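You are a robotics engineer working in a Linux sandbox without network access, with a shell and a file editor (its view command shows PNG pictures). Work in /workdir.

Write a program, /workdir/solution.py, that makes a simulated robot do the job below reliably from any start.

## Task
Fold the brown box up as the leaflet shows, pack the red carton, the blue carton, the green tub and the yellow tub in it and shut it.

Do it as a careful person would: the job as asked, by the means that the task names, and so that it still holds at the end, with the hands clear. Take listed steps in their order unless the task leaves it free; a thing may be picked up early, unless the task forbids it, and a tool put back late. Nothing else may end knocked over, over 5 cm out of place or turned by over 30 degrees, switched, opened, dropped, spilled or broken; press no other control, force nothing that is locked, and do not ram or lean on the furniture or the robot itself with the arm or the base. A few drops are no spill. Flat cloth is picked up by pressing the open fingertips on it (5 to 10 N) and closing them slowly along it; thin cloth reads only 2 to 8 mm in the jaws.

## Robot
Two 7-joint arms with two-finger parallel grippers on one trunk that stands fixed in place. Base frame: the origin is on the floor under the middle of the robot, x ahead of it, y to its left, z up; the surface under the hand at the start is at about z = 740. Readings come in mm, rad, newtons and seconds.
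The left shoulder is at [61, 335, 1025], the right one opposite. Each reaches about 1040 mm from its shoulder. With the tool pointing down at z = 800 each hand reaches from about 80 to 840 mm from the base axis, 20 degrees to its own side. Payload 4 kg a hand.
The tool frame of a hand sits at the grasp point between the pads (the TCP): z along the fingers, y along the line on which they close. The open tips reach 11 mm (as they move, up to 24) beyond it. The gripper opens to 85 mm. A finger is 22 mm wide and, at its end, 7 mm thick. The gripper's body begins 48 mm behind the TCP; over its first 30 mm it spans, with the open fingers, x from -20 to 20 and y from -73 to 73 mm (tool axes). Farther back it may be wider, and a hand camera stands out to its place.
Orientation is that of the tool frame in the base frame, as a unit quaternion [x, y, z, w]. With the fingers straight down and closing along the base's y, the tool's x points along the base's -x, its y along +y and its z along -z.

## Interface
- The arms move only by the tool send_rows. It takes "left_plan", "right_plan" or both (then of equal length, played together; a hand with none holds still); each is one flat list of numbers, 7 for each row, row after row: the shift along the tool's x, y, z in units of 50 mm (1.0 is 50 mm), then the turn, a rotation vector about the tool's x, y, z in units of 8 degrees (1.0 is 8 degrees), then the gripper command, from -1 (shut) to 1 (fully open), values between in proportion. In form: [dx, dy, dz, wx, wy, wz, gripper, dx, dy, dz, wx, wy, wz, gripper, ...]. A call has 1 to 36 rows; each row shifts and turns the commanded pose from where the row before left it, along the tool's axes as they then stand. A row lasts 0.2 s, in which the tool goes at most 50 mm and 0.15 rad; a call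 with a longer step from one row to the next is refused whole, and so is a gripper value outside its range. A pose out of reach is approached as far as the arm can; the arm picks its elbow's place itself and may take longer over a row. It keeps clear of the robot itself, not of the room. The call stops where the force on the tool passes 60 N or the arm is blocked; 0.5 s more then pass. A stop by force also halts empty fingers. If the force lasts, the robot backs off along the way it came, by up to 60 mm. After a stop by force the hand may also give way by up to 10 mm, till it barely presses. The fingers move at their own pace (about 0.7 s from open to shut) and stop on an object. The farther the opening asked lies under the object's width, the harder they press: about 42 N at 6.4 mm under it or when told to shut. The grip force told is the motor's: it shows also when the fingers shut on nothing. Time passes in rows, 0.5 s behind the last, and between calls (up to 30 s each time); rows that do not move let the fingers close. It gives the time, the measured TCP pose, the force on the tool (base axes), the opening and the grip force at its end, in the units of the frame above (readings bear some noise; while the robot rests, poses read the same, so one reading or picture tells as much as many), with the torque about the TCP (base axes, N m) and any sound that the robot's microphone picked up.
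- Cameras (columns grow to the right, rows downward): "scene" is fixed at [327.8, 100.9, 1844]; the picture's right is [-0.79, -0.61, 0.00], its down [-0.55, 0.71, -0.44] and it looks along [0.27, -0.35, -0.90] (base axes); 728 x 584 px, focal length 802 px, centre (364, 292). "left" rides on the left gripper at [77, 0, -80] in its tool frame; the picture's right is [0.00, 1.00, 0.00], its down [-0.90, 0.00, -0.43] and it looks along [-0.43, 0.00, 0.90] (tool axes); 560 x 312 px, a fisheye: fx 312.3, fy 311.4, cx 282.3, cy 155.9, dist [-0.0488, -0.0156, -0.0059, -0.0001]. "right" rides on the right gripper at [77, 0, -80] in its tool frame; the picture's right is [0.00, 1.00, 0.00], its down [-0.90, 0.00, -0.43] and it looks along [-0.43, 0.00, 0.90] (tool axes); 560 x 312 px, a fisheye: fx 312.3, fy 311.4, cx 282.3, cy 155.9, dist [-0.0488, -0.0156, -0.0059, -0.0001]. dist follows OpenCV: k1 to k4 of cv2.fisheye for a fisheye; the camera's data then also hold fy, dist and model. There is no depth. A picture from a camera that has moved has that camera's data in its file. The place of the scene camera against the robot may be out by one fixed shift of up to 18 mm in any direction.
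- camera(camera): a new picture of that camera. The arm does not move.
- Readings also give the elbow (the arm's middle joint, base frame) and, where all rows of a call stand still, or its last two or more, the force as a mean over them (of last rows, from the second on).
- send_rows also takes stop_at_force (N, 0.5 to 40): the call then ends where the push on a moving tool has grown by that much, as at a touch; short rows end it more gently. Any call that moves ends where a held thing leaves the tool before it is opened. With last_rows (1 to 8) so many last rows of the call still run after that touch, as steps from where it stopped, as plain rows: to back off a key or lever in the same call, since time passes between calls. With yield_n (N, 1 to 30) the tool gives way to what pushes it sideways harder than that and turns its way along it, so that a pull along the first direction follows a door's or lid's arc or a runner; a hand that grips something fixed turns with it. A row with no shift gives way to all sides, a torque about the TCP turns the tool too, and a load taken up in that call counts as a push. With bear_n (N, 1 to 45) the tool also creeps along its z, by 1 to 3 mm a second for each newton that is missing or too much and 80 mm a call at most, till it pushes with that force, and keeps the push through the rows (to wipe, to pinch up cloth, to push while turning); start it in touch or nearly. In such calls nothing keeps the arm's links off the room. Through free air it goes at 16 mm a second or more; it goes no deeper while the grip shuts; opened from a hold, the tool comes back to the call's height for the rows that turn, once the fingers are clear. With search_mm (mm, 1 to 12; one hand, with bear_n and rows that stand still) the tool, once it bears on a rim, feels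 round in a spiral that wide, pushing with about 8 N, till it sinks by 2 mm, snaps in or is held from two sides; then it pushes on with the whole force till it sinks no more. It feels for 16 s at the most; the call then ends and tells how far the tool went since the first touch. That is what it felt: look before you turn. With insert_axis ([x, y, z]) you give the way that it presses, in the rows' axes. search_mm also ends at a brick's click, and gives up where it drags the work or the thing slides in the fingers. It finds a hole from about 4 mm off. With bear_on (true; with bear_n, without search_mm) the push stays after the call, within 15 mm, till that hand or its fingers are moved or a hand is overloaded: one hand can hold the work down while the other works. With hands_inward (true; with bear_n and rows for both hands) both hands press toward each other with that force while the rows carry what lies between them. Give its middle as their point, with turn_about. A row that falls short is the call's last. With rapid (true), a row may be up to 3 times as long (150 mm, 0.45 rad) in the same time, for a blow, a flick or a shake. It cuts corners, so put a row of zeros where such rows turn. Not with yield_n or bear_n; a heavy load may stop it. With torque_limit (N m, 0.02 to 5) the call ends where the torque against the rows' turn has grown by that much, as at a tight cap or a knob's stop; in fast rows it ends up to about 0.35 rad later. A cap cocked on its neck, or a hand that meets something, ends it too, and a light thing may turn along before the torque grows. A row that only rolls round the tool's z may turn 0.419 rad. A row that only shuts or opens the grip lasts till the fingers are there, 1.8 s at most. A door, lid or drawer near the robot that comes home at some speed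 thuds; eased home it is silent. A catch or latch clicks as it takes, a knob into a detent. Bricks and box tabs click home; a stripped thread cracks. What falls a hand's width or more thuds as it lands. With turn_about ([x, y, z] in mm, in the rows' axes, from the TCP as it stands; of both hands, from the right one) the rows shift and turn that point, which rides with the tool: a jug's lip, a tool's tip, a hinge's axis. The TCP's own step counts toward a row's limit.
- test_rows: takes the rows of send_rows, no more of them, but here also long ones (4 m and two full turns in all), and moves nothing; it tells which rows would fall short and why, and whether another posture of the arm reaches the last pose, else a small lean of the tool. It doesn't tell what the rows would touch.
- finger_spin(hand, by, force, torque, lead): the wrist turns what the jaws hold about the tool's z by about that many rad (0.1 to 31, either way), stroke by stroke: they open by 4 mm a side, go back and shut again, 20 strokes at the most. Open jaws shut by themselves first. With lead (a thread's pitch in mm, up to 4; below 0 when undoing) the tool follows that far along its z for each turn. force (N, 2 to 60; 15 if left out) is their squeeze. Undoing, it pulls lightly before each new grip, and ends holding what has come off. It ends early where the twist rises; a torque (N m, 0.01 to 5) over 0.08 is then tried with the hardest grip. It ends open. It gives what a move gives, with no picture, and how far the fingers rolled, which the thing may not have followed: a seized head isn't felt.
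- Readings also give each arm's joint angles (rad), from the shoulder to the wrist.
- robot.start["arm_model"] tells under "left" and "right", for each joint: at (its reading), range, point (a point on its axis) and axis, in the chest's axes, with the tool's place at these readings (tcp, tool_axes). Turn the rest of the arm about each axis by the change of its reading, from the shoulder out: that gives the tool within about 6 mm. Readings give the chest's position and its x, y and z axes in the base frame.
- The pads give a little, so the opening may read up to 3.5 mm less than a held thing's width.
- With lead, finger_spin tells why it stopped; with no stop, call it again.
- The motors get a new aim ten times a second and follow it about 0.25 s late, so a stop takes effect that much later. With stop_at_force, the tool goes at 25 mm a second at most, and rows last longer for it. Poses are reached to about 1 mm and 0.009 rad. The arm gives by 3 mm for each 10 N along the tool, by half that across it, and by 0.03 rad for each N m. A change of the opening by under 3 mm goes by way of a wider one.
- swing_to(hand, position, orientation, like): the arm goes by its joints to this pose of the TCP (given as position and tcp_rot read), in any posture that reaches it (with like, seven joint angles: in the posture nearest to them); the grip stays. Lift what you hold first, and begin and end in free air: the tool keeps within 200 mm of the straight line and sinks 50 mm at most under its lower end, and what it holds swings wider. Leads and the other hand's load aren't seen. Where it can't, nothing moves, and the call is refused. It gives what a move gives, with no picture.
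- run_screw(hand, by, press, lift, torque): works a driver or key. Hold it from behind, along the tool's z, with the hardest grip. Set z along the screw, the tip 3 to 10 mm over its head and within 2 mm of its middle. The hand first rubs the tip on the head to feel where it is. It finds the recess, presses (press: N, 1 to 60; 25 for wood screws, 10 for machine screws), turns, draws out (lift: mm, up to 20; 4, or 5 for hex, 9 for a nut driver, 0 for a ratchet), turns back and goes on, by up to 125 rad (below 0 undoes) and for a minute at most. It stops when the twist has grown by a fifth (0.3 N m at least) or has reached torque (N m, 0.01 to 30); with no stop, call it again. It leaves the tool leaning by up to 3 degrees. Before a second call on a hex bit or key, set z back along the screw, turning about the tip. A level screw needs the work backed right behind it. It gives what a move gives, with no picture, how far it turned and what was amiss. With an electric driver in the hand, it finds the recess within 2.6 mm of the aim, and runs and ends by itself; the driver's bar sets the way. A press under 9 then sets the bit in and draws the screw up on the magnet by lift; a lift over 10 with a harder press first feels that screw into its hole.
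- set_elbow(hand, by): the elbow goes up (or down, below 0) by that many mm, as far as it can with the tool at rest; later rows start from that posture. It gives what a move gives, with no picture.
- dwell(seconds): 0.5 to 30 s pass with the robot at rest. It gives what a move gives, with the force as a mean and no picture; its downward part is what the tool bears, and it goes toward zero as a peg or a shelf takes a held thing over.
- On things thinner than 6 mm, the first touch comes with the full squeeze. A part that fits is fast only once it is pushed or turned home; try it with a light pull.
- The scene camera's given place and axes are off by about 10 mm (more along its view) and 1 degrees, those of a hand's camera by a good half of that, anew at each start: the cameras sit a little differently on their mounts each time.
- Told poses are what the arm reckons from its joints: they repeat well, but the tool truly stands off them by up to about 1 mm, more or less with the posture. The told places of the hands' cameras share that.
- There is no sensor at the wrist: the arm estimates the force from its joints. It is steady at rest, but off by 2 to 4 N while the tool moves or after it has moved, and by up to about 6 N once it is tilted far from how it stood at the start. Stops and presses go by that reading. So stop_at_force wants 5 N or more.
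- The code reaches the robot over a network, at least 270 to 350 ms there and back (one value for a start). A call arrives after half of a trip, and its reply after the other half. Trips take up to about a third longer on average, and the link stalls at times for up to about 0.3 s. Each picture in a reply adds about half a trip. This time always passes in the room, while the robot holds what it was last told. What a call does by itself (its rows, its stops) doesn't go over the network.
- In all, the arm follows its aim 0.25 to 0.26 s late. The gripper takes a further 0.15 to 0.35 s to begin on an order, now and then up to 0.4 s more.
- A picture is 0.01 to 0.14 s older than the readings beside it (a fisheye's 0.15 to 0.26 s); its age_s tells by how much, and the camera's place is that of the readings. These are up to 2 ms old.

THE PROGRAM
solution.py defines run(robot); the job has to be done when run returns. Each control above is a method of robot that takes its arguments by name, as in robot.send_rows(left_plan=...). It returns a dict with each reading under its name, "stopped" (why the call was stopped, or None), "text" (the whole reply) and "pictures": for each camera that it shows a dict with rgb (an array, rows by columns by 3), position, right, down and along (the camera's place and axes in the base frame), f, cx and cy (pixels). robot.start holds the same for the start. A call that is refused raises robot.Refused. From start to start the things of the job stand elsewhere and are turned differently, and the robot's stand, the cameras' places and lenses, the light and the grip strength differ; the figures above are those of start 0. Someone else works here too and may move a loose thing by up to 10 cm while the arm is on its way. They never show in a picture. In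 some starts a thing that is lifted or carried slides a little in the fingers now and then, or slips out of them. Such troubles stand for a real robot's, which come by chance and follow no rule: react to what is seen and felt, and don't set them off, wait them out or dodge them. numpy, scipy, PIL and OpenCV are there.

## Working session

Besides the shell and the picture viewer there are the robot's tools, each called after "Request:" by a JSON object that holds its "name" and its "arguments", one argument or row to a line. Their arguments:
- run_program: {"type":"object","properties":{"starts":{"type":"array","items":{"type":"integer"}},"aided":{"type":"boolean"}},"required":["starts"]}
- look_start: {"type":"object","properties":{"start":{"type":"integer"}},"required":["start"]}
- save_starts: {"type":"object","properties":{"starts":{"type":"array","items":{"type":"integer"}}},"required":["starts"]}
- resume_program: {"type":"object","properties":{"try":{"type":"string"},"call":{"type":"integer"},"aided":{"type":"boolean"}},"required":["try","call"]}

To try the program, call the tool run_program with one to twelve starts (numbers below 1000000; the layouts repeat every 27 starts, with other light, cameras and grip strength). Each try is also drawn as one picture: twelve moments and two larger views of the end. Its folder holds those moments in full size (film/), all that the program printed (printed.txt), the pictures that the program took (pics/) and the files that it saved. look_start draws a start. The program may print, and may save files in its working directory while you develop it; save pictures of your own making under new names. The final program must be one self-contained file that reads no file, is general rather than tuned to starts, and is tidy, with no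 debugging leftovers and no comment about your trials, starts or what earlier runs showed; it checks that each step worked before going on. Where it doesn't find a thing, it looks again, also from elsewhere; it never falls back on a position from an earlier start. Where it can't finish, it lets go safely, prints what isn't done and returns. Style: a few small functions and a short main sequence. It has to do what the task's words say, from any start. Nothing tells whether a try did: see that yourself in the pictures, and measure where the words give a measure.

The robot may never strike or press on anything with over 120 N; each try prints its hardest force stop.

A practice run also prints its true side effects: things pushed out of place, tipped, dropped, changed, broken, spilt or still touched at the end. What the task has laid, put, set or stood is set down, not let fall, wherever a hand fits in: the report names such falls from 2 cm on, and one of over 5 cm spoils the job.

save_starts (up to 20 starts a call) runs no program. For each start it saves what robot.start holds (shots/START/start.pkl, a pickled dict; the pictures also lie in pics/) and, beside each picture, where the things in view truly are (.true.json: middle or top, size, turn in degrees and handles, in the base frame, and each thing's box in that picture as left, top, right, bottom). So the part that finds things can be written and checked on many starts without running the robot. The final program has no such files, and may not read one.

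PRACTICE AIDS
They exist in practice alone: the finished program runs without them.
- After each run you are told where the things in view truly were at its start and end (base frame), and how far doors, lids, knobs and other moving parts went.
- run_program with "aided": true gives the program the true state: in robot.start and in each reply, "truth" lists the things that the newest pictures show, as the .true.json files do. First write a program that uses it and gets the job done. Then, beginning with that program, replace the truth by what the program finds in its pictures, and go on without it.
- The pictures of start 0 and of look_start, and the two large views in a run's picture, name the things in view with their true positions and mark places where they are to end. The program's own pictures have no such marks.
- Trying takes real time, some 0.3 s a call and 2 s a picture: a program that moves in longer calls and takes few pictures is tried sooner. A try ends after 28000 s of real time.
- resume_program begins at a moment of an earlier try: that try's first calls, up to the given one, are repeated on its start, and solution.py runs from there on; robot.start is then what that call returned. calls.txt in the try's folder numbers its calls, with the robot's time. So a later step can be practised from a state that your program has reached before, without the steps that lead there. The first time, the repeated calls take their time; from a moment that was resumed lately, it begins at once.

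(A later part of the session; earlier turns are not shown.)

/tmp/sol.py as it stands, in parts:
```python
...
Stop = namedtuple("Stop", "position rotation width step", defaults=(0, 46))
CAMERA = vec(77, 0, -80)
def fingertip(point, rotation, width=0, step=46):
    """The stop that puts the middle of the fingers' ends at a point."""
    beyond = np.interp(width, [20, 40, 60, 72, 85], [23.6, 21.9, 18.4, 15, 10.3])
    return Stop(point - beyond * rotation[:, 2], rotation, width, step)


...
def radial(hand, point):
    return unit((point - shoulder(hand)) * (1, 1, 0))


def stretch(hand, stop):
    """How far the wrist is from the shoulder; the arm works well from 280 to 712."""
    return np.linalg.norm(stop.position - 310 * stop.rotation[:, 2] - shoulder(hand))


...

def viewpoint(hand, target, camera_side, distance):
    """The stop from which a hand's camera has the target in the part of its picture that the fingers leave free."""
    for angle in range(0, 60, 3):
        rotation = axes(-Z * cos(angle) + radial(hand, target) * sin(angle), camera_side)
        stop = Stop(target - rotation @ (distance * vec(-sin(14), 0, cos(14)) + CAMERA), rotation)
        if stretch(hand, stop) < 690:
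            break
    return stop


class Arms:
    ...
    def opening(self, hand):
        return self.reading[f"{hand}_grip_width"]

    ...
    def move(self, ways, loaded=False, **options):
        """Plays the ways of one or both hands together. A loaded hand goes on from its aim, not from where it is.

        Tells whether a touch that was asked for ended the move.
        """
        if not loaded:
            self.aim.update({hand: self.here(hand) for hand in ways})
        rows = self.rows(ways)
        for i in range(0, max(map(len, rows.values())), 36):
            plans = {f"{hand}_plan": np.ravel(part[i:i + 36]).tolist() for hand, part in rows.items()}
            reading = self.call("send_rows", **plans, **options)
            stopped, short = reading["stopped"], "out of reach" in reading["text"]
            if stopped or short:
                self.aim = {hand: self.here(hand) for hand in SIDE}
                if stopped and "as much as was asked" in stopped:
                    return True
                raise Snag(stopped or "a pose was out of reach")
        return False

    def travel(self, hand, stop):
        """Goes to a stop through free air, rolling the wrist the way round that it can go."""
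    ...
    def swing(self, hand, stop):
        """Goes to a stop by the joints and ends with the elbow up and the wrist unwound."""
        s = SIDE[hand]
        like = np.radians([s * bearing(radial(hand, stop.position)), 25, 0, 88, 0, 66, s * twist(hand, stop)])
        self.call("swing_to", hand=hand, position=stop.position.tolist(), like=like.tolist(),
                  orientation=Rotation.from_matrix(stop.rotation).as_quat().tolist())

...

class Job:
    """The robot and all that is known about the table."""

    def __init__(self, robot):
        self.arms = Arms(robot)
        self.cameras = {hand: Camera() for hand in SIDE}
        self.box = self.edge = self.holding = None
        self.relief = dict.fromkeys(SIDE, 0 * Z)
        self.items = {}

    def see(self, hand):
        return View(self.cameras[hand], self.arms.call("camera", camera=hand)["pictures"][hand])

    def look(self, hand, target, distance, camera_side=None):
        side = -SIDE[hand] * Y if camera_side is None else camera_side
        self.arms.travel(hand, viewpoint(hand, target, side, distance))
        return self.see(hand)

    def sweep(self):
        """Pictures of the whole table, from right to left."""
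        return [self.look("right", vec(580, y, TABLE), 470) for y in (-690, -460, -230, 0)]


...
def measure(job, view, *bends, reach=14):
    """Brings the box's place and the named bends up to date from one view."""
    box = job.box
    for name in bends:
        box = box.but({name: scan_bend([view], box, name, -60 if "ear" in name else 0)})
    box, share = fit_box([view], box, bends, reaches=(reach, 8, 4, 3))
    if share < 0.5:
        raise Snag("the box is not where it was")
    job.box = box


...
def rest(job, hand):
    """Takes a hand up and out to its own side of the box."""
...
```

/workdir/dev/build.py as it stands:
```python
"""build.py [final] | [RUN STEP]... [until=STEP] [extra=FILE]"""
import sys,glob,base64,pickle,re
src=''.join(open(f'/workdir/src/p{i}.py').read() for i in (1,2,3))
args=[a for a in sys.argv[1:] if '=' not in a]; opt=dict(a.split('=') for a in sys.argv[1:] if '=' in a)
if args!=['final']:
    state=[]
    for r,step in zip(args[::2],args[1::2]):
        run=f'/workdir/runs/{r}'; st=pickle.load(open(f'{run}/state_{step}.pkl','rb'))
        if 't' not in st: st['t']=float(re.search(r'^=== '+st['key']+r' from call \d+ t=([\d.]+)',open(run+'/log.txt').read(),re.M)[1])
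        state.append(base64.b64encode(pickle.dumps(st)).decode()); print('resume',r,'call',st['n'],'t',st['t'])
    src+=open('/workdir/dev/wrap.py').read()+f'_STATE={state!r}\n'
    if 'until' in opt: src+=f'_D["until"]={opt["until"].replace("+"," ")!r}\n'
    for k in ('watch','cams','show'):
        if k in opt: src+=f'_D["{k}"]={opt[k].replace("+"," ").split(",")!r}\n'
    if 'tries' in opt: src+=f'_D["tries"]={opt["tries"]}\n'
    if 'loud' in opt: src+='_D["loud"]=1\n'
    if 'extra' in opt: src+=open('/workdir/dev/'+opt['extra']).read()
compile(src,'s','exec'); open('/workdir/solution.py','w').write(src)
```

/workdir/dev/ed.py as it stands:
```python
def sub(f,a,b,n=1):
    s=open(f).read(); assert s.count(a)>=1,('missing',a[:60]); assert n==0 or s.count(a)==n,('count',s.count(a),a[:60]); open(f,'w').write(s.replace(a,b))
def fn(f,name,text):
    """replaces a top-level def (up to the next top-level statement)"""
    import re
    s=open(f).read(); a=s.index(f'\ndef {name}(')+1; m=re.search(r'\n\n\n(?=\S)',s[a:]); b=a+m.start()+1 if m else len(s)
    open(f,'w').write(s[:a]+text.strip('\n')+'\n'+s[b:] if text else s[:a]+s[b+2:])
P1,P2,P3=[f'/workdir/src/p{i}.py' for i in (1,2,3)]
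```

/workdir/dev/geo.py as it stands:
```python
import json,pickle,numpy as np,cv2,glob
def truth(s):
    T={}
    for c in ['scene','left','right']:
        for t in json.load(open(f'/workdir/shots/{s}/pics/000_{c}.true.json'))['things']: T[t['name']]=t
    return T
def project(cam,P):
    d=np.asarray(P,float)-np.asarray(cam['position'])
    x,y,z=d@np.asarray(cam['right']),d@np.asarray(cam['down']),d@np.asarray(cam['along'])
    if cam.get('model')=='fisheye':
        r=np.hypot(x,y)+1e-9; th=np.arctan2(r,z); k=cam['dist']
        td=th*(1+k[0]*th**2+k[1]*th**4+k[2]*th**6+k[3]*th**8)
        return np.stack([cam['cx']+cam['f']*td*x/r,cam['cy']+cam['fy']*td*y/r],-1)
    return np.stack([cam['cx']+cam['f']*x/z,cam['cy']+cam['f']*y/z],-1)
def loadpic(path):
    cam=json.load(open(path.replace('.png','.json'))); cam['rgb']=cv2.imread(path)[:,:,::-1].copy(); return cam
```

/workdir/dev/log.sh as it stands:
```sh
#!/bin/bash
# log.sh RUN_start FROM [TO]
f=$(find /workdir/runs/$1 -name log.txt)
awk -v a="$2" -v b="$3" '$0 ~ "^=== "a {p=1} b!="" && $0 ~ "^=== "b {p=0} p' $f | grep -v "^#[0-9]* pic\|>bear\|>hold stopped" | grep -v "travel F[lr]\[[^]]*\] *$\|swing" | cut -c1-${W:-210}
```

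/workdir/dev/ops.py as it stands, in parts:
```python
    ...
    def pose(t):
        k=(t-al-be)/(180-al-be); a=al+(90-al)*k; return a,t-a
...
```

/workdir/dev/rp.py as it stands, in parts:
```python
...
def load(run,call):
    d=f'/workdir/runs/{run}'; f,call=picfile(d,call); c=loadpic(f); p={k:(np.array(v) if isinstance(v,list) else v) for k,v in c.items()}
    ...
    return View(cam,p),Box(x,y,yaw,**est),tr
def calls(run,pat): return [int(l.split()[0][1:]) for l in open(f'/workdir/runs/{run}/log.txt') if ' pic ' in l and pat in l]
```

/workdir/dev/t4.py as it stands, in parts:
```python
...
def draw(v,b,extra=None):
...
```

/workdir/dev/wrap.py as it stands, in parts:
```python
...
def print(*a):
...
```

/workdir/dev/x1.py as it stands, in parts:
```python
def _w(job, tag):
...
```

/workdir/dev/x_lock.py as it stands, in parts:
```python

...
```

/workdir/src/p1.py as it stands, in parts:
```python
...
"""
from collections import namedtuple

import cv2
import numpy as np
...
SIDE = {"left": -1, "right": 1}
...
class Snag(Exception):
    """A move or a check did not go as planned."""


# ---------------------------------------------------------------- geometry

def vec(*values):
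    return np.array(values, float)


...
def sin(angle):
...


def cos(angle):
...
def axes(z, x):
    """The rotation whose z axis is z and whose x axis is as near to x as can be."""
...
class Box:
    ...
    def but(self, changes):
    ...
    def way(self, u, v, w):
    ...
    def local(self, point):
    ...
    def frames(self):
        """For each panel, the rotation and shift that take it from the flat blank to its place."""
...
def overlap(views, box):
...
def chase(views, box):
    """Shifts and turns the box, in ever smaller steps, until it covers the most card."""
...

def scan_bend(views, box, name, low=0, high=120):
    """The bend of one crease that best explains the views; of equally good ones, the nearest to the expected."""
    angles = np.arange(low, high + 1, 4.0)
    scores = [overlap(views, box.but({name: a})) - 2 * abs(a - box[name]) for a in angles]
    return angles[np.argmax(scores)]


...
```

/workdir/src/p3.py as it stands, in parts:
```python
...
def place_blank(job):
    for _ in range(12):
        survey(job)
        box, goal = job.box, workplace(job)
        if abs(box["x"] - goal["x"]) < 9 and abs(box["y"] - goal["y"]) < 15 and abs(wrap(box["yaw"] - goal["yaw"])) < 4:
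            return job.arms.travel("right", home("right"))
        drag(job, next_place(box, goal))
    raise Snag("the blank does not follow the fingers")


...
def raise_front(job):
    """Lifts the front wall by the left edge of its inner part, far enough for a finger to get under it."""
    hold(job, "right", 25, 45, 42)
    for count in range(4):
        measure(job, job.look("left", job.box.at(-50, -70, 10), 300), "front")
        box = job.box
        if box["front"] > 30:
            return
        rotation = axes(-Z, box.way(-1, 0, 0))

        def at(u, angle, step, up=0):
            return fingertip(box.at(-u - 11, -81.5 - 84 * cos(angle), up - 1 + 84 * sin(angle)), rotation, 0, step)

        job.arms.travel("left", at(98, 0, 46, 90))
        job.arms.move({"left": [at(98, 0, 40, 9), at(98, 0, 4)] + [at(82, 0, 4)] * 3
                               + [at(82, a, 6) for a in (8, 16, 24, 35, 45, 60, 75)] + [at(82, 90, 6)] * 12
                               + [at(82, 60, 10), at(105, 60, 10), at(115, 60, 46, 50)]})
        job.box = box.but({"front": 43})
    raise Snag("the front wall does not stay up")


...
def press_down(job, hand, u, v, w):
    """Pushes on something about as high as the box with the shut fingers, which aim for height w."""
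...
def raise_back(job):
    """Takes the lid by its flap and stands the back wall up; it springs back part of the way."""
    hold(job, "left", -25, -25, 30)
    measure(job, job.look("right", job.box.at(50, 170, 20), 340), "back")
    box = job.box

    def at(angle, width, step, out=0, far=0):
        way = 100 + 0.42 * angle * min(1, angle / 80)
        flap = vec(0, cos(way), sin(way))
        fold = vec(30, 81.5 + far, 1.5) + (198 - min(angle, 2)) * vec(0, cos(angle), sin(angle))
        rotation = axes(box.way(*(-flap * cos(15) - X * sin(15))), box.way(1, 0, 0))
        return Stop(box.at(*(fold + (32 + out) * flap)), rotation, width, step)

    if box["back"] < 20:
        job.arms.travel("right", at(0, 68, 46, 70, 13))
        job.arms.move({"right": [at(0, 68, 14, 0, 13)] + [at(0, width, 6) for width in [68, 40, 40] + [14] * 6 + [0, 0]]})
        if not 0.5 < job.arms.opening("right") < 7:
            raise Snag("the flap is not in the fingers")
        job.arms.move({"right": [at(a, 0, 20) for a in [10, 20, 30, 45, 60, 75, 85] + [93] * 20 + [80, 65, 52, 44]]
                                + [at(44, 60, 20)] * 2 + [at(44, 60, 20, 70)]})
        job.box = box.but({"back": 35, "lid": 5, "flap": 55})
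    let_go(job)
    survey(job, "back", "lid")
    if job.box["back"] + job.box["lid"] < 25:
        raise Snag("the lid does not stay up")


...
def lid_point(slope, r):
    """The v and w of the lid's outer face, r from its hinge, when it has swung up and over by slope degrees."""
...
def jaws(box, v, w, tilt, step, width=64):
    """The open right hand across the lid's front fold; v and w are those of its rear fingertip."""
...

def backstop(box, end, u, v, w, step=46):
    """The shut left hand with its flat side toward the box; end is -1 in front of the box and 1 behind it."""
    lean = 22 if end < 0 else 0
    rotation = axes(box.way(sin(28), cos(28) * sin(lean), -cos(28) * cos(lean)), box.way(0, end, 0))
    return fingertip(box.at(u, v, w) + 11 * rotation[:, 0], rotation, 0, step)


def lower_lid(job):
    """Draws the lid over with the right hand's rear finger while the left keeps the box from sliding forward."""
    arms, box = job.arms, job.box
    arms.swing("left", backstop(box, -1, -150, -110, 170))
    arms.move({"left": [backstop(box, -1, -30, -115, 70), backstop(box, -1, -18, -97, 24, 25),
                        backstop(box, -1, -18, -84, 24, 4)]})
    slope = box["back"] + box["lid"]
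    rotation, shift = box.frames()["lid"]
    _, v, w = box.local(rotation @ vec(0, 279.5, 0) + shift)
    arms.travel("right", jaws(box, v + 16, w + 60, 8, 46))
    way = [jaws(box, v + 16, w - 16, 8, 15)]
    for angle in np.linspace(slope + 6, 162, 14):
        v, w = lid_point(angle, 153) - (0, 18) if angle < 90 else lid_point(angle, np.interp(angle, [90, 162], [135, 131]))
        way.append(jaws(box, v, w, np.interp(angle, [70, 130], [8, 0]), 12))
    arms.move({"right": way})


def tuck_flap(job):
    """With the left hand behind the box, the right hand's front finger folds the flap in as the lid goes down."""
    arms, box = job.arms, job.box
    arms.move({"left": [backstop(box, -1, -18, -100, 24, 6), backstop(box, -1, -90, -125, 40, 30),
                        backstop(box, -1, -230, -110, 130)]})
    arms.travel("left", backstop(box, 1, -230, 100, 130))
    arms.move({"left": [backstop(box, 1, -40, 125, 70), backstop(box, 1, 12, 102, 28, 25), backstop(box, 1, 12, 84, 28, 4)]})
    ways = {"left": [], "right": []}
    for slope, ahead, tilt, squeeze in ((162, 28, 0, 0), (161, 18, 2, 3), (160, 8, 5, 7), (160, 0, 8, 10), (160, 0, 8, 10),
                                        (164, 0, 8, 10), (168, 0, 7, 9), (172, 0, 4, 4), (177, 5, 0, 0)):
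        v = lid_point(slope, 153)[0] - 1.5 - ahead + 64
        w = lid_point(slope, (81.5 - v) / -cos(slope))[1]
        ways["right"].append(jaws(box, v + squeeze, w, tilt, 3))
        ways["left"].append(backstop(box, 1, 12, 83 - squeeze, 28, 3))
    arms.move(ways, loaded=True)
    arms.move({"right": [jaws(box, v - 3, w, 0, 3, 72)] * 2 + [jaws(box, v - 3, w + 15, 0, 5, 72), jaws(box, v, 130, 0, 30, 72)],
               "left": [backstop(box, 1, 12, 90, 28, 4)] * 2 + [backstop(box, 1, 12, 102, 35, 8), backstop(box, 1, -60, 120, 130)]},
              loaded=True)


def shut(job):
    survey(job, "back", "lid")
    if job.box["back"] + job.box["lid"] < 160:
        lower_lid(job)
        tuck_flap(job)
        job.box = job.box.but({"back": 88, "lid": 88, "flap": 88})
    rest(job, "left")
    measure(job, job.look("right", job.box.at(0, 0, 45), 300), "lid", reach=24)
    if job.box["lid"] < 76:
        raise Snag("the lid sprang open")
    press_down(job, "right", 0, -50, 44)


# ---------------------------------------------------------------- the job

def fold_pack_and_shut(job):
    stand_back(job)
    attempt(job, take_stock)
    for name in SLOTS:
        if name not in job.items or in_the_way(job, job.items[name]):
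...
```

Request:
{"name": "resume_program", "arguments": {
  "try": "056_start7",
  "call": 130,
  "aided": true
}}

```text
start 7: the program ran to its end; ended at 394 s after 47 calls; force stops 0; side effects: none; picture: runs/058_start7/film.png
truly, at the start (base frame, mm): brown box middle [475.0, -253.0, 741.0], turned -70.0 degrees; red carton middle [609.0, 52.0, 756.0], turned -59.0 degrees; brown box inside top [476.0, -252.0, 743.0], turned -70.0 degrees; blue carton middle [408.0, 12.0, 756.0], turned 131.0 degrees; green tub middle [485.0, -487.0, 756.0], turned -94.0 degrees; yellow tub middle [708.0, -405.0, 756.0], turned 173.0 degrees; brown box right side middle [514.0, -365.0, 741.0], turned to 0.0 degrees (shut 90.0, open 0.0); brown box right front ear middle [414.0, -401.0, 741.0], turned to -0.0 degrees (shut 90.0, open 0.0); brown box right back ear middle [612.0, -330.0, 741.0], turned to 0.0 degrees (shut 90.0, open 0.0); brown box left side middle [435.0, -140.0, 741.0], turned to 0.0 degrees (shut 90.0, open 0.0); brown box left front ear middle [334.0, -176.0, 741.0], turned to -0.0 degrees (shut 90.0, open 0.0); brown box left back ear middle [532.0, -106.0, 741.0], turned to 0.0 degrees (shut 90.0, open 0.0); brown box front wall middle [376.0, -288.0, 741.0], turned to -0.0 degrees (shut 90.0, open 0.0); brown box wall top middle [352.0, -296.0, 741.0], turned to -0.0 degrees (shut 90.0, open 0.0); brown box inner wall middle [328.0, -305.0, 741.0], turned to 0.0 degrees (shut 90.0, open 0.0); brown box back wall middle [573.0, -218.0, 741.0], turned to -0.0 degrees (shut 90.0, open 0.0)
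truly, at the end (base frame, mm): brown box middle [435.0, -167.0, 742.0], turned -86.0 degrees; red carton middle [599.0, -440.0, 756.0], turned -101.0 degrees; brown box inside top [437.0, -167.0, 743.0], turned -86.0 degrees; blue carton middle [460.0, -600.0, 756.0], turned 57.0 degrees; green tub middle [485.0, -487.0, 756.0], turned -94.0 degrees; yellow tub middle [708.0, -405.0, 756.0], turned 173.0 degrees; brown box right side middle [441.0, -263.0, 764.0], turned to 90.5 degrees (shut 90.0, open 0.0); brown box right back ear middle [520.0, -233.0, 764.0], turned to 85.1 degrees (shut 90.0, open 0.0); brown box right front ear middle [360.0, -240.0, 764.0], turned to 87.7 degrees (shut 90.0, open 0.0); brown box right lid wing middle [648.0, -263.0, 742.0], turned to 0.1 degrees (shut 90.0, open 0.0); brown box left side middle [429.0, -71.0, 764.0], turned to 90.4 degrees (shut 90.0, open 0.0); brown box left back ear middle [510.0, -91.0, 764.0], turned to 86.1 degrees (shut 90.0, open 0.0); brown box inner wall middle [349.0, -172.0, 791.0], turned to 50.8 degrees (shut 90.0, open 0.0); brown box left lid wing middle [634.0, -45.0, 742.0], turned to 0.0 degrees (shut 90.0, open 0.0); brown box wall top middle [327.0, -174.0, 780.0], turned to 57.3 degrees (shut 90.0, open 0.0); red lever middle [675.0, 517.0, 756.0], turned -93.0 degrees
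truly, parts that move: brown box right side turns from 90 (shut) to 0 (open) degrees: 0 at the start, 0 to 90.5 on the way, 90.5 at the end; brown box right front ear turns from 90 (shut) to 0 (open) degrees: -0 at the start, -0 to 91.6 on the way, 87.7 at the end; brown box right back ear turns from 90 (shut) to 0 (open) degrees: 0 at the start, 0 to 85.3 on the way, 85.1 at the end; brown box left side turns from 90 (shut) to 0 (open) degrees: 0 at the start, 0 to 90.5 on the way, 90.4 at the end; brown box left front ear turns from 90 (shut) to 0 (open) degrees: -0 at the start, -0 to 91.3 on the way, 87.6 at the end; brown box left back ear turns from 90 (shut) to 0 (open) degrees: 0 at the start, 0 to 86.4 on the way, 86.1 at the end; brown box front wall turns from 90 (shut) to 0 (open) degrees: -0 at the start, -0 to 90.6 on the way, 51.6 at the end; brown box wall top turns from 90 (shut) to 0 (open) degrees: -0 at the start, -0 to 98.1 on the way, 57.3 at the end
lock_front : the front wall sprang open
Not finished: lock_front  failed 1 times; the steps after it are not done.
end t= 394.0 calls 177
```

```bash
cd /workdir; dev/log.sh 058_start7 lock_front
```

```text
=== lock_front from call 130 t=329.9 cpu=0
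   fit 0.91 box 455.6,-165.3,-85.2 err -1.4,0.7,-0.2 front=43/42 ls=90/88 lfe=84/84 lbe=84/86 rs=90/87 rfe=84/84 rbe=84/85
#134 t=342.5 lock_front>roll_inner_wall Fr[-2 -1 41] 
#135 t=343.9 lock_front>roll_inner_wall Fl[ 4 -1  7] el[6 0 5] Fr[-2 -1 41] 
#137 t=348.3 lock_front>lift_off Fl[ 0  6 30] er[ -5   0 -21] 
#139 t=353.5 lock_front>pinch_wall Fl[ 0  5 31] 
#140 t=355.3 lock_front>pinch_wall Fl[-1  5 30] 
   pinched 28 #143 front=88.6 top=97.0 inner=61.1 lfe=89.5 rfe=89.5 [[456.0, -168.0, 741.0], -86.0, 0] open 29.1 L [-41.4 -48.9   5. ] R [ 40.7 -74.6   9.8] [-0.8  5.  29.8] [ 5.9 -0.1 -0.7]
#144 t=358.1 lock_front>pinch_wall Fl[ 0  2 30] Fr[ 6  0 -1] 
   pinched 22 #147 front=88.6 top=96.3 inner=62.1 rfe=89.5 [[454.0, -170.0, 741.0], -87.0, 0] open 23.6 L [-40.6 -49.6   4.6] R [ 40.8 -75.4  11.7] [-0.4  2.1 29.8] [ 6.2  0.5 -1.4]
#148 t=361.3 lock_front>pinch_wall Fl[-1  2 30] 
   pinched 16 #151 front=88.8 top=88.4 inner=73.4 rfe=89.6 [[454.0, -170.0, 741.0], -87.0, 0] open 21.1 L [-40.5 -49.7   4.6] R [ 40.7 -76.7  13.2] [-0.6  2.  29.6] [ 2.9  0.7 -3.8]
#152 t=364.0 lock_front>pinch_wall Fl[-1  2 29] 
   pinched 0 #155 front=89.1 top=80.6 inner=85.1 rfe=89.6 [[454.0, -170.0, 741.0], -87.0, 0] open 18.3 L [-40.4 -49.6   4.6] R [ 40.8 -77.7  14. ] [-0.9  2.5 29.2] [ 1.2 -2.5 -1.9]
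#156 t=366.6 lock_front>pinch_wall Fl[-1  2 29] 
   pinched 0 #159 front=89.2 top=79.7 inner=86.5 rfe=89.6 [[454.0, -170.0, 741.0], -87.0, 0] open 18.3 L [-40.4 -49.6   4.6] R [ 40.9 -77.8  14. ] [-0.8  2.1 29.4] [ 1.2 -2.7 -1.9]
#160 t=370.4 lock_front>pinch_wall Fl[-1  2 29] Fr[-3 -4 27] er[-1 -1 11] 
   pushed #163 front=89.3 top=78.5 inner=88.2 rfe=89.6 [[454.0, -170.0, 741.0], -87.0, 0] open 17.7 L [-40.2 -49.6   4.6] R [ 40.9 -77.8  14. ] [-1.   2.1 28.7] [-2.8 -4.2 27.1]
#164 t=374.6 lock_front>pinch_wall Fl[-1  2 29] 
   up #167 front=87.8 top=81.1 inner=75.6 rfe=89.5 [[454.0, -170.0, 741.0], -87.0, 0] open 40.3 L [-40.3 -49.5   4.6] R [ 39.9 -78.3  90.6] [-1.4  2.5 28.8] [1.9 0.8 0.3]
#169 t=380.5 lock_front>lift_off el[ -5   2 -18] 
   fit 0.95 box 433.4,-166.8,-86.3 err -1.6,0.2,-0.3 front=-12/52 top=90/57 inner=90/51 ls=90/90 lfe=84/88 lbe=84/86 rs=90/90 rfe=84/88 rbe=84/85
lock_front : the front wall sprang open
Not finished: lock_front  failed 1 times; the steps after it are not done.
end t= 394.0 calls 177
```

```bash
cd /workdir && cat dev/x_lock.py > dev/x1.py; cat >> dev/x1.py <<'E'
def pinch_wall(job):
    box = job.box
    def at(w, width, step=8, lean=8):
        rotation = axes(box.way(-sin(lean), 0, -cos(lean)), box.way(1, 0, 0))
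        return Stop(box.at(41, -77, w + 10) - 14 * rotation[:, 2], rotation, width, step)
    job.arms.travel("right", at(90, 66, 46))
    job.arms.move({"right": [at(30, 66, 20), at(7, 66)] + [at(7, 40)] * 3 + [at(14, width) for width in (28, 16, 0) for _ in range(3)]})
    _w(job, "pinched")
    for k in range(3):
        job.arms.move({"right": [at(14, 0, lean=a) for a in (12, 16, 20, 16, 12, 8, 8)]}, loaded=True)
        _w(job, "rocked")
        if job.arms.opening("right") < 12: break
    job.arms.move({"right": [at(10, 0, 2)] * 3}, loaded=True)
    _w(job, "pushed")
    job.arms.move({"right": [at(12, 40)] * 4 + [at(90, 40, 20)]}, loaded=True)
    _w(job, "up")
E
python3 dev/build.py 056_start7 lock_front 056_start1 lock_front until=fold_wing+right tries=1 extra=x1.py
```

```text
resume 056_start7 call 130 t 329.6
resume 056_start1 call 167 t 437.1
```

Request:
{"name": "resume_program", "arguments": {
  "try": "056_start7",
  "call": 130,
  "aided": true
}}

```text
start 7: the program ran to its end; ended at 387 s after 34 calls; force stops 0; side effects: none; picture: runs/059_start7/film.png
truly, at the start (base frame, mm): brown box middle [475.0, -253.0, 741.0], turned -70.0 degrees; red carton middle [609.0, 52.0, 756.0], turned -59.0 degrees; brown box inside top [476.0, -252.0, 743.0], turned -70.0 degrees; blue carton middle [408.0, 12.0, 756.0], turned 131.0 degrees; green tub middle [485.0, -487.0, 756.0], turned -94.0 degrees; yellow tub middle [708.0, -405.0, 756.0], turned 173.0 degrees; brown box right side middle [514.0, -365.0, 741.0], turned to 0.0 degrees (shut 90.0, open 0.0); brown box right front ear middle [414.0, -401.0, 741.0], turned to -0.0 degrees (shut 90.0, open 0.0); brown box right back ear middle [612.0, -330.0, 741.0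], turned to 0.0 degrees (shut 90.0, open 0.0); brown box left side middle [435.0, -140.0, 741.0], turned to 0.0 degrees (shut 90.0, open 0.0); brown box left front ear middle [334.0, -176.0, 741.0], turned to -0.0 degrees (shut 90.0, open 0.0); brown box left back ear middle [532.0, -106.0, 741.0], turned to 0.0 degrees (shut 90.0, open 0.0); brown box front wall middle [376.0, -288.0, 741.0], turned to -0.0 degrees (shut 90.0, open 0.0); brown box wall top middle [352.0, -296.0, 741.0], turned to -0.0 degrees (shut 90.0, open 0.0); brown box inner wall middle [328.0, -305.0, 741.0], turned to 0.0 degrees (shut 90.0, open 0.0); brown box back wall middle [573.0, -218.0, 741.0], turned to -0.0 degrees (shut 90.0, open 0.0)
truly, at the end (base frame, mm): brown box middle [453.0, -167.0, 742.0], turned -87.0 degrees; red carton middle [599.0, -440.0, 756.0], turned -101.0 degrees; brown box inside top [454.0, -167.0, 743.0], turned -87.0 degrees; blue carton middle [460.0, -600.0, 756.0], turned 57.0 degrees; green tub middle [485.0, -487.0, 756.0], turned -94.0 degrees; yellow tub middle [708.0, -405.0, 756.0], turned 173.0 degrees; brown box wall top middle [374.0, -172.0, 787.0], turned to 89.9 degrees (shut 90.0, open 0.0); brown box inner wall middle [378.0, -172.0, 764.0], turned to 89.2 degrees (shut 90.0, open 0.0); brown box front wall middle [371.0, -172.0, 764.0], turned to 89.3 degrees (shut 90.0, open 0.0); brown box left side middle [447.0, -71.0, 764.0], turned to 90.4 degrees (shut 90.0, open 0.0); brown box right side middle [459.0, -263.0, 764.0], turned to 90.5 degrees (shut 90.0, open 0.0); brown box left back ear middle [528.0, -92.0, 764.0], turned to 86.3 degrees (shut 90.0, open 0.0); brown box right back ear middle [537.0, -233.0, 764.0], turned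 to 85.3 degrees (shut 90.0, open 0.0); brown box back wall middle [557.0, -161.0, 742.0], turned to -0.0 degrees (shut 90.0, open 0.0); brown box right lid wing middle [665.0, -264.0, 742.0], turned to 0.1 degrees (shut 90.0, open 0.0); brown box lid middle [656.0, -155.0, 741.0], turned to 0.0 degrees (shut 90.0, open 0.0)
truly, parts that move: brown box right side turns from 90 (shut) to 0 (open) degrees: 0 at the start, 0 to 90.5 on the way, 90.5 at the end; brown box right front ear turns from 90 (shut) to 0 (open) degrees: -0 at the start, -0 to 91.4 on the way, 89.6 at the end; brown box right back ear turns from 90 (shut) to 0 (open) degrees: 0 at the start, 0 to 85.3 on the way, 85.3 at the end; brown box left side turns from 90 (shut) to 0 (open) degrees: 0 at the start, 0 to 90.5 on the way, 90.4 at the end; brown box left front ear turns from 90 (shut) to 0 (open) degrees: -0 at the start, -0 to 91.3 on the way, 89.5 at the end; brown box left back ear turns from 90 (shut) to 0 (open) degrees: 0 at the start, 0 to 86.4 on the way, 86.3 at the end; brown box front wall turns from 90 (shut) to 0 (open) degrees: -0 at the start, -0 to 90.6 on the way, 89.3 at the end; brown box wall top turns from 90 (shut) to 0 (open) degrees: -0 at the start, -0 to 98.1 on the way, 89.9 at the end
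end t= 386.4 calls 164
```

```bash
cd /workdir; dev/log.sh 059_start7 lock_front
```

```text
=== lock_front from call 130 t=329.9 cpu=1
   fit 0.91 box 455.6,-165.3,-85.2 err -1.4,0.7,-0.2 front=43/42 ls=90/88 lfe=84/84 lbe=84/86 rs=90/87 rfe=84/84 rbe=84/85
#134 t=342.5 lock_front>roll_inner_wall Fl[ 3 -1  5] Fr[-2 -1 40] 
#135 t=343.9 lock_front>roll_inner_wall Fl[ 5 -2  8] el[6 0 5] Fr[-3 -1 40] 
#137 t=348.3 lock_front>lift_off Fl[ 1  5 30] er[ -5   0 -21] 
#139 t=356.0 lock_front>pinch_wall Fl[ 0  5 30] 
   pinched #142 front=88.6 top=90.1 inner=71.2 lfe=89.5 rfe=89.5 [[455.0, -168.0, 741.0], -87.0, 0] open 20.5 L [-40.9 -49.4   5. ] R [ 40.4 -75.2  15.7] [-0.3  4.6 30.1] [ 4.2 -0.1 -0.5]
#143 t=360.2 lock_front>pinch_wall Fl[ 0  3 29] 
   rocked #146 front=89.2 top=73.5 inner=97.5 rfe=89.6 [[455.0, -169.0, 741.0], -87.0, 0] open 16.4 L [-40.8 -49.5   5. ] R [ 40.4 -77.2  16.5] [-0.5  3.2 29.4] [ 0.7 -0.2  5.1]
#147 t=363.9 lock_front>pinch_wall Fl[ 0  4 29] 
   rocked #150 front=90.0 top=76.6 inner=103.8 rfe=89.6 [[455.0, -169.0, 741.0], -86.0, 0] open 9.6 L [-40.7 -49.4   5. ] R [ 40.  -80.   15.2] [-0.1  3.7 29.4] [ 0.1 -1.   3.8]
#151 t=366.9 lock_front>pinch_wall Fl[ 0  3 29] Fr[-1 -2 12] er[-3 -1  5] 
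   pushed #154 front=90.0 top=77.1 inner=103.3 rfe=89.6 [[455.0, -169.0, 741.0], -86.0, 0] open 9.6 L [-40.6 -49.4   5. ] R [ 40.2 -79.8  15.1] [-0.1  3.1 29.2] [-0.9 -2.3 11.9]
#155 t=370.9 lock_front>pinch_wall Fl[-1  3 29] 
   up #158 front=89.5 top=79.1 inner=99.8 rfe=89.6 [[455.0, -169.0, 741.0], -86.0, 0] open 40.3 L [-40.5 -49.3   5. ] R [ 40.2 -77.2  91. ] [-0.8  3.4 28.6] [ 2.4  1.2 -1. ]
#160 t=377.1 lock_front>lift_off el[ -5   2 -19] 
   fit 1.00 box 450.8,-166.6,-86.5 err -2.2,0.4,0.5 front=90/90 top=90/80 inner=90/99 ls=90/90 lfe=84 lbe=84/86 rs=90/90 rfe=84 rbe=84/85
#164 t=386.4 lock_front>press_down heard: click, click
end t= 386.4 calls 164
```

```bash
cd /workdir && python3 - <<'E'
import sys; sys.path.insert(0,'dev')
from ed import *
fn(P3,'pinch_wall','''
def pinch_wall(job):
    """Squeezes the inner wall home with the right hand; rocking the hand lets the tabs ride over the floor."""
    arms, box = job.arms, job.box

    def at(w, width, step=8, lean=8):
        rotation = axes(box.way(-sin(lean), 0, -cos(lean)), box.way(1, 0, 0))
        return Stop(box.at(41, -77, w + 10) - 14 * rotation[:, 2], rotation, width, step)

    arms.travel("right", at(90, 66, 46))
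    arms.move({"right": [at(30, 66, 20), at(7, 66)] + [at(7, width) for width in (40, 28, 16, 0) for _ in range(3)]})
    for _ in range(8):
        if arms.opening("right") < 11.5:
            break
        arms.move({"right": [at(8, 0, lean=lean) for lean in (12, 16, 20, 16, 12, 8, 8)]}, loaded=True)
    arms.move({"right": [at(4, 0, 2)] * 3}, loaded=True)
    arms.move({"right": [at(7, 40)] * 4 + [at(90, 40, 20)]}, loaded=True)
''')
E
grep -n "pic" runs/056_start0/log.txt | tail -6; cat dev/t4.py | head -30
cat > /tmp/a.py <<'E'
import sys; sys.path.insert(0,'/workdir/dev')
from rp import *
ims=[]
for c in calls('056_start0','shut')[-4:]:
    v,b,tr=load('056_start0',c)
    print(c,[int(overlap([v],b.but({'lid':a}))) for a in range(0,121,12)])
    ims.append(np.hstack([draw(v,b),draw(v,b.but({'lid':89})),cv2.cvtColor((v.vote*127+128).astype(np.uint8),cv2.COLOR_GRAY2BGR)]))
cv2.imwrite('/workdir/v/a.png',np.vstack(ims))
E
python3 /tmp/a.py
```

```text
247:#266 pic right pack>look_into_box>look>see
251:#268 pic right shut>survey>look>see
262:#289 pic right shut>look>see
267:#297 pic right survey>look>see
269:#299 pic right shut>survey>look>see
278:#318 pic right shut>look>see
import sys,pickle,time,json; sys.path.insert(0,'/workdir/src')
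from p1 import *
from geo import loadpic
np.set_printoptions(precision=2,suppress=True)
def pic(r,n):
    c=loadpic(f'/workdir/runs/{r}_start0/pics/{n}.png'); return {k:(np.array(v) if isinstance(v,list) else v) for k,v in c.items()}
def draw(v,b,extra=None):
    im=np.clip(v.picture['rgb'][:,:,::-1]*1.3,0,255).astype(np.uint8); im=cv2.resize(im,None,fx=1.5,fy=1.5,interpolation=cv2.INTER_CUBIC)
    _,f=silhouette(v,b)
    for poly in np.split(f.mean(0),RIM_SPLITS): cv2.polylines(im,[((poly+.5)*1.5*8-4).astype(np.int32)],True,(255,255,0),1,cv2.LINE_AA,3)
    for p in outline_edges(v,b,4)[2]: cv2.circle(im,tuple(((p+.5)*1.5).astype(int)),1,(0,0,255),-1)
    return im
if __name__=='__main__':
  cams={'left':Camera(),'right':Camera()}
  L={'left side':95,'left front ear':-44,'left back ear':-44}; R={k.replace('left','right'):v for k,v in L.items()}
  R2={'right side':90,'right front ear':84,'right back ear':84}; L2={'left side':91,'left front ear':87,'left back ear':87}
  cases=[('042_left',Box(521,-191,-85)),('054_left',Box(521,-191,-85,**L)),('063_right',Box(523,-192,-85,**L)),('074_right',Box(523,-192,-85,**L,**R)),('084_right',Box(523,-192,-85,**L,**R2)),('102_left',Box(521,-196,-85,**L2,**R2)),('109_left',Box(521,-198,-84,**L2,**R2,front=43)),('097_left',Box(520,-197,-85,**{**L2,'left front ear':-44},**R2))]
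  ims=[]
  for n,b in cases:
    c=cams[n.split('_')[1]]; v=View(c,pic('029',n))
    if n in('042_left','063_right'):
        b2,q=fit_box([v],b,cameras=[c]); print('mount',c.mount)
    else: b2,q=fit_box([v],b,[k for k in b.state if 'side' in k and b[k] and k[0]==n[4]])
    print(n,round(q,2),{k:round(x,1) for k,x in b2.state.items() if abs(x-b[k])>0.01},[ (k,)+tuple(np.round(ear_bend(v,b2,k),2)) for k in PANELS if 'ear' in k and k[0]==n[4]],c.tint); ims.append(draw(v,b2))
  cv2.imwrite('/workdir/v/a.png',np.vstack([np.hstack(ims[i:i+2]) for i in range(0,8,2)]))
268 [27856, 28959, 27680, 23776, 19480, 14804, 8237, 6791, 6657, 6267, 6342]Traceback (most recent call last):
  File "/tmp/a.py", line 7, in <module>
    ims.append(np.hstack([draw(v,b),draw(v,b.but({'lid':89})),cv2.cvtColor((v.vote*127+128).astype(np.uint8),cv2.COLOR_GRAY2BGR)]))
               ~~~~~~~~~^^^^^^^^^^^^^^^^^^^^^^^^^^^^^^^^^^^^^^^^^^^^^^^^^^^^^^^^^^^^^^^^^^^^^^^^^^^^^^^^^^^^^^^^^^^^^^^^^^^^^^^^^^
    return _nx.concatenate(arrs, 1, dtype=dtype, casting=casting)
           ~~~~~~~~~~~~~~~^^^^^^^^^^^^^^^^^^^^^^^^^^^^^^^^^^^^^^^
ValueError: all the input array dimensions except for the concatenation axis must match exactly, but along dimension 0, the array at index 0 has size 468 and the array at index 2 has size 312
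```

```bash
cd /workdir && sed -i 's/cv2.cvtColor((v.vote\*127+128).astype(np.uint8),cv2.COLOR_GRAY2BGR)/cv2.resize(cv2.cvtColor((v.vote*127+128).astype(np.uint8),cv2.COLOR_GRAY2BGR),None,fx=1.5,fy=1.5)/; s/np.vstack(ims))/cv2.resize(np.vstack(ims),None,fx=.6,fy=.6,interpolation=cv2.INTER_AREA))/' /tmp/a.py && python3 /tmp/a.py
```

```text
268 [27856, 28959, 27680, 23776, 19480, 14804, 8237, 6791, 6657, 6267, 6342]
289 [8666, 21873, 29342, 29358, 29267, 29155, 29257, 29310, 29379, 29379, 29379]
299 [16966, 21074, 20082, 19257, 18451, 18834, 20094, 20874, 21129, 21129, 21129]
318 [9858, 23453, 29194, 29169, 28928, 28610, 28967, 29098, 29210, 29210, 29210]
```

View /workdir/v/a.png

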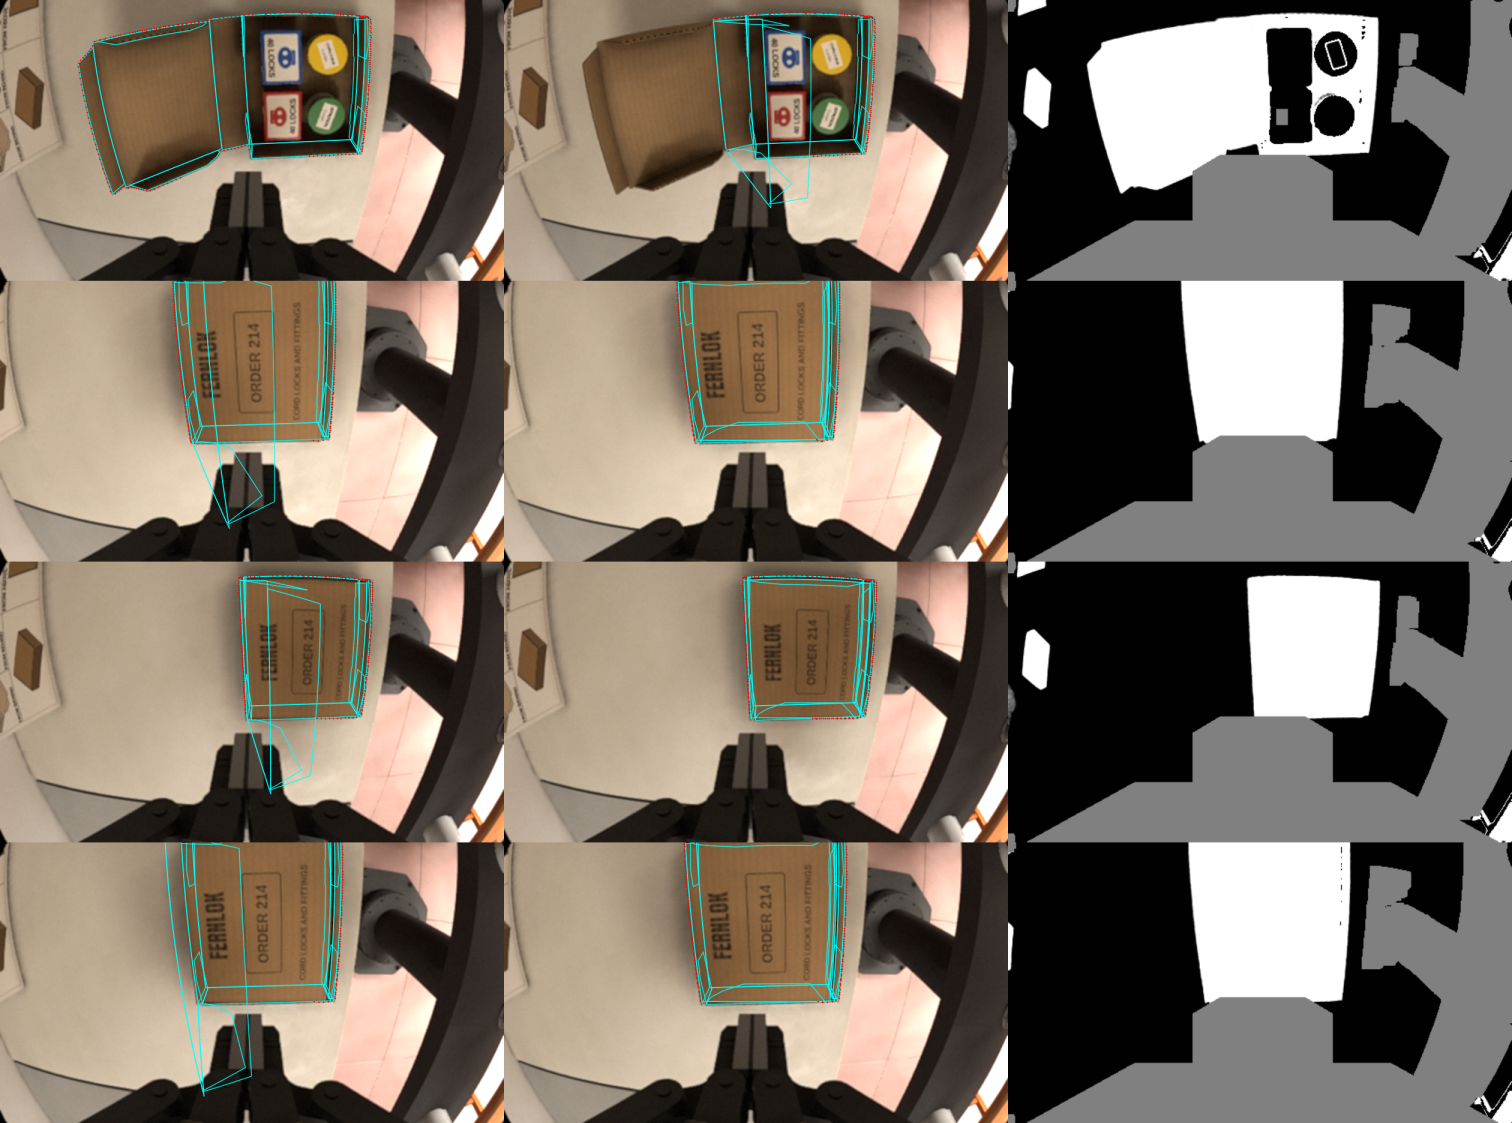

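```bash
cd /workdir && python3 - <<'E'
import sys; sys.path.insert(0,'dev')
from ed import *
fn(P1,'scan_bend','''
def scan_bend(views, box, name):
    """The bend of one crease that best explains the views; of equally good ones, the nearest to the expected."""
    angles = box[name] + np.arange(-16, 17, 4) if name in ("back", "lid") else np.arange(-60 * ("ear" in name), 121, 4.0)
    scores = [overlap(views, box.but({name: a})) - 2 * abs(a - box[name]) for a in angles]
    return angles[np.argmax(scores)]
''')
fn(P2,'viewpoint','''
def viewpoint(hand, target, camera_side, distance, tilt=0):
    """The stop from which a hand's camera has the target in the part of its picture that the fingers leave free."""
    down = -Z * cos(tilt) - camera_side * sin(tilt)
    for angle in range(0, 60, 3):
        rotation = axes(down * cos(angle) + radial(hand, target) * sin(angle), camera_side)
        stop = Stop(target - rotation @ (distance * vec(-sin(14), 0, cos(14)) + CAMERA), rotation)
        if stretch(hand, stop) < 690:
            break
    return stop
''')
sub(P1,'''    """A move or a check did not go as planned."""
''','''    """A move or a check did not go as planned."""


class Short(Snag):
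    """An arm did not reach its pose."""
''')
sub(P2,'''raise Snag(stopped or "a pose was out of reach")''','''raise Snag(stopped) if stopped else Short("a pose was out of reach")''')
sub(P2,'''    def look(self, hand, target, distance, camera_side=None):
        side = -SIDE[hand] * Y if camera_side is None else camera_side
        self.arms.travel(hand, viewpoint(hand, target, side, distance))
        return self.see(hand)
''','''    def look(self, hand, target, distance, camera_side=None, tilt=0):
        """A picture of a target, from as near to the best viewpoint as the arm gets."""
        side = -SIDE[hand] * Y if camera_side is None else camera_side
        with suppress(Short):
            self.arms.travel(hand, viewpoint(hand, target, side, distance, tilt))
        return self.see(hand)
''')
sub(P1,"from collections import namedtuple\n","from collections import namedtuple\nfrom contextlib import suppress\n")
sub(P2,'''scan_bend([view], box, name, -60 if "ear" in name else 0)''','''scan_bend([view], box, name)''')
fn(P2,'survey','''
def survey(job):
    """Looks at the whole box from above and finds it again, also if it was moved or its lid has swung."""
    swings = LID_RESTS if job.box["flap"] > 20 else []
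    for distance in (400, 480, 340):
        view = job.look("right", job.box.at(-30, 70, 0), distance)
        guesses = [chase([view], job.box.but(swing)) for swing in [{}] + swings]
        job.box = max(guesses, key=lambda guess: overlap([view], guess))
        with suppress(Snag):
            return measure(job, view, *(("back", "lid") if swings else ()))
    raise Snag("the box was not found")
''')
sub(P2,'''class Job:
''','''LID_RESTS = [{"back": back, "lid": lid} for back, lid in ((0, 0), (26, 15), (47, 38), (87, 90))]


class Job:
''')
sub(P3,'survey(job, "back", "lid")','survey(job)',2)
sub(P3,'job.box = box.but({"back": 35, "lid": 5, "flap": 55})','job.box = box.but({"back": 26, "lid": 15, "flap": 52})')
sub(P3,'job.look("left", job.box.at(-50, -70, 10), 300)','job.look("left", job.box.at(-50, -70, 10), 300, tilt=8)',2)
fn(P3,'backstop','''
def backstop(box, end, u, v, w, step=46, lean=0):
    """The shut left hand with its flat side toward the box; end is -1 in front of the box and 1 behind it."""
    rotation = axes(box.way(sin(28), cos(28) * sin(lean), -cos(28) * cos(lean)), box.way(0, end, 0))
    return fingertip(box.at(u, v, w) + 11 * rotation[:, 0], rotation, 0, step)
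''')
fn(P3,'lower_lid','''
def lower_lid(job):
    """Draws the lid over with the right hand's rear finger while the left keeps the box from sliding forward."""
    arms, box = job.arms, job.box
    arms.swing("left", backstop(box, -1, -150, -110, 150, lean=12))
    arms.move({"left": [backstop(box, -1, *place, lean=22)
                        for place in ((-30, -115, 70), (-12, -97, 24, 25), (-12, -84, 24, 4))]})
    rotation, shift = box.frames()["lid"]
    _, v, w = box.local(rotation @ vec(0, 279.5, 0) + shift)
    arms.travel("right", jaws(box, v + 16, w + 60, 8, 46))
    way = [jaws(box, v + 16, w - 16, 8, 15)]
    for slope in np.linspace(box["back"] + box["lid"] + 6, 148, 13):
        v, w = lid_point(slope, 153) - (0, 18) if slope < 90 else lid_point(slope, np.interp(slope, [90, 162], [135, 131]))
        way.append(jaws(box, v, w, np.interp(slope, [70, 130], [8, 0]), 12))
    arms.move({"right": way})
    arms.move({"left": [backstop(box, -1, -12, -100, 24, 6, 22), backstop(box, -1, -90, -125, 40, 30, 16),
                        backstop(box, -1, -200, -90, 110)]})
''')
fn(P3,'tuck_flap','''
def tuck_flap(job):
    """With the left hand behind the box, the right hand's front finger folds the flap in as the lid goes down."""
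    arms, box = job.arms, job.box
    arms.travel("left", backstop(box, 1, -210, 100, 130))
    arms.move({"left": [backstop(box, 1, -40, 125, 70), backstop(box, 1, 12, 102, 28, 25), backstop(box, 1, 12, 84, 28, 4)]})
    ways = {"left": [backstop(box, 1, 12, 84, 28)], "right": [jaws(box, *lid_point(155, 131), 0, 10)]}
    for slope, ahead, tilt, squeeze in ((162, 28, 0, 0), (161, 18, 2, 3), (160, 8, 5, 7), (160, 0, 8, 10), (160, 0, 8, 10),
                                        (164, 0, 8, 10), (168, 0, 7, 9), (172, 0, 4, 4), (177, 5, 0, 0)):
        v = lid_point(slope, 153)[0] - 1.5 - ahead + 64
        w = lid_point(slope, (81.5 - v) / -cos(slope))[1]
        ways["right"].append(jaws(box, v + squeeze, w, tilt, 3))
        ways["left"].append(backstop(box, 1, 12, 83 - squeeze, 28, 3))
    arms.move(ways, loaded=True)
    arms.move({"right": [jaws(box, v - 3, w, 0, 3, 72)] * 2 + [jaws(box, v - 3, w + 15, 0, 5, 72), jaws(box, v, 130, 0, 30, 72)],
               "left": [backstop(box, 1, 12, 90, 28, 4)] * 2 + [backstop(box, 1, 12, 102, 35, 8), backstop(box, 1, -60, 120, 130)]},
              loaded=True)
''')
fn(P3,'shut','''
def shut(job):
    survey(job)
    if job.box["back"] + job.box["lid"] < 150:
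        lower_lid(job)
        tuck_flap(job)
        job.box = job.box.but({"back": 87, "lid": 90})
        rest(job, "left")
        survey(job)
    if job.box["back"] + job.box["lid"] < 150:
        raise Snag("the lid sprang open")
    job.box = job.box.but({"flap": 88})
    for w in (45, 42, 39):
        press_down(job, "right", 0, -50, w)
        measure(job, job.look("right", job.box.at(-50, 0, 45), 330, tilt=28), "lid")
        if job.box["back"] + job.box["lid"] > 174:
            return
    raise Snag("the lid does not stay down")
''')
E
python3 dev/build.py 056_start20 shut 056_start21 shut 056_start0 shut watch=lower_lid,tuck_flap,press_down tries=1; timeout 500 python3 dev/fake.py 20 2>&1 | tail -25 | cut -c1-200
```

```text
resume 056_start20 call 287 t 712.7
resume 056_start21 call 305 t 767.2
resume 056_start0 call 266 t 660.0
The box is folded, packed and shut.
start 20: sim 775s calls 311 cpu 9s
   stand_back {'gap': 286, 'far': 588, 'near': 453, 'tw': 156, 'low': 273, 'rows': 16}
   raise_front>travel {'gap': 151, 'far': 524, 'near': 463, 'tw': 151, 'low': 134, 'rows': 5}
   raise_front {'gap': 131, 'far': 518, 'near': 445, 'tw': 152, 'low': 44, 'rows': 57}
   lock_front>roll_inner_wall>travel {'gap': 149, 'far': 511, 'near': 432, 'tw': 155, 'low': 140, 'rows': 5}
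   lock_front>roll_inner_wall {'gap': 67, 'far': 589, 'near': 415, 'tw': 154, 'low': 32, 'rows': 39}
   fold_wing>crease {'gap': 76, 'far': 727, 'near': 616, 'tw': 125, 'low': 42, 'rows': 182}
   raise_back {'gap': 76, 'far': 637, 'near': 262, 'tw': 100, 'low': 44, 'rows': 73}
   shut>lower_lid {'gap': 9, 'far': 607, 'near': 298, 'tw': 131, 'low': 40, 'rows': 62}
```

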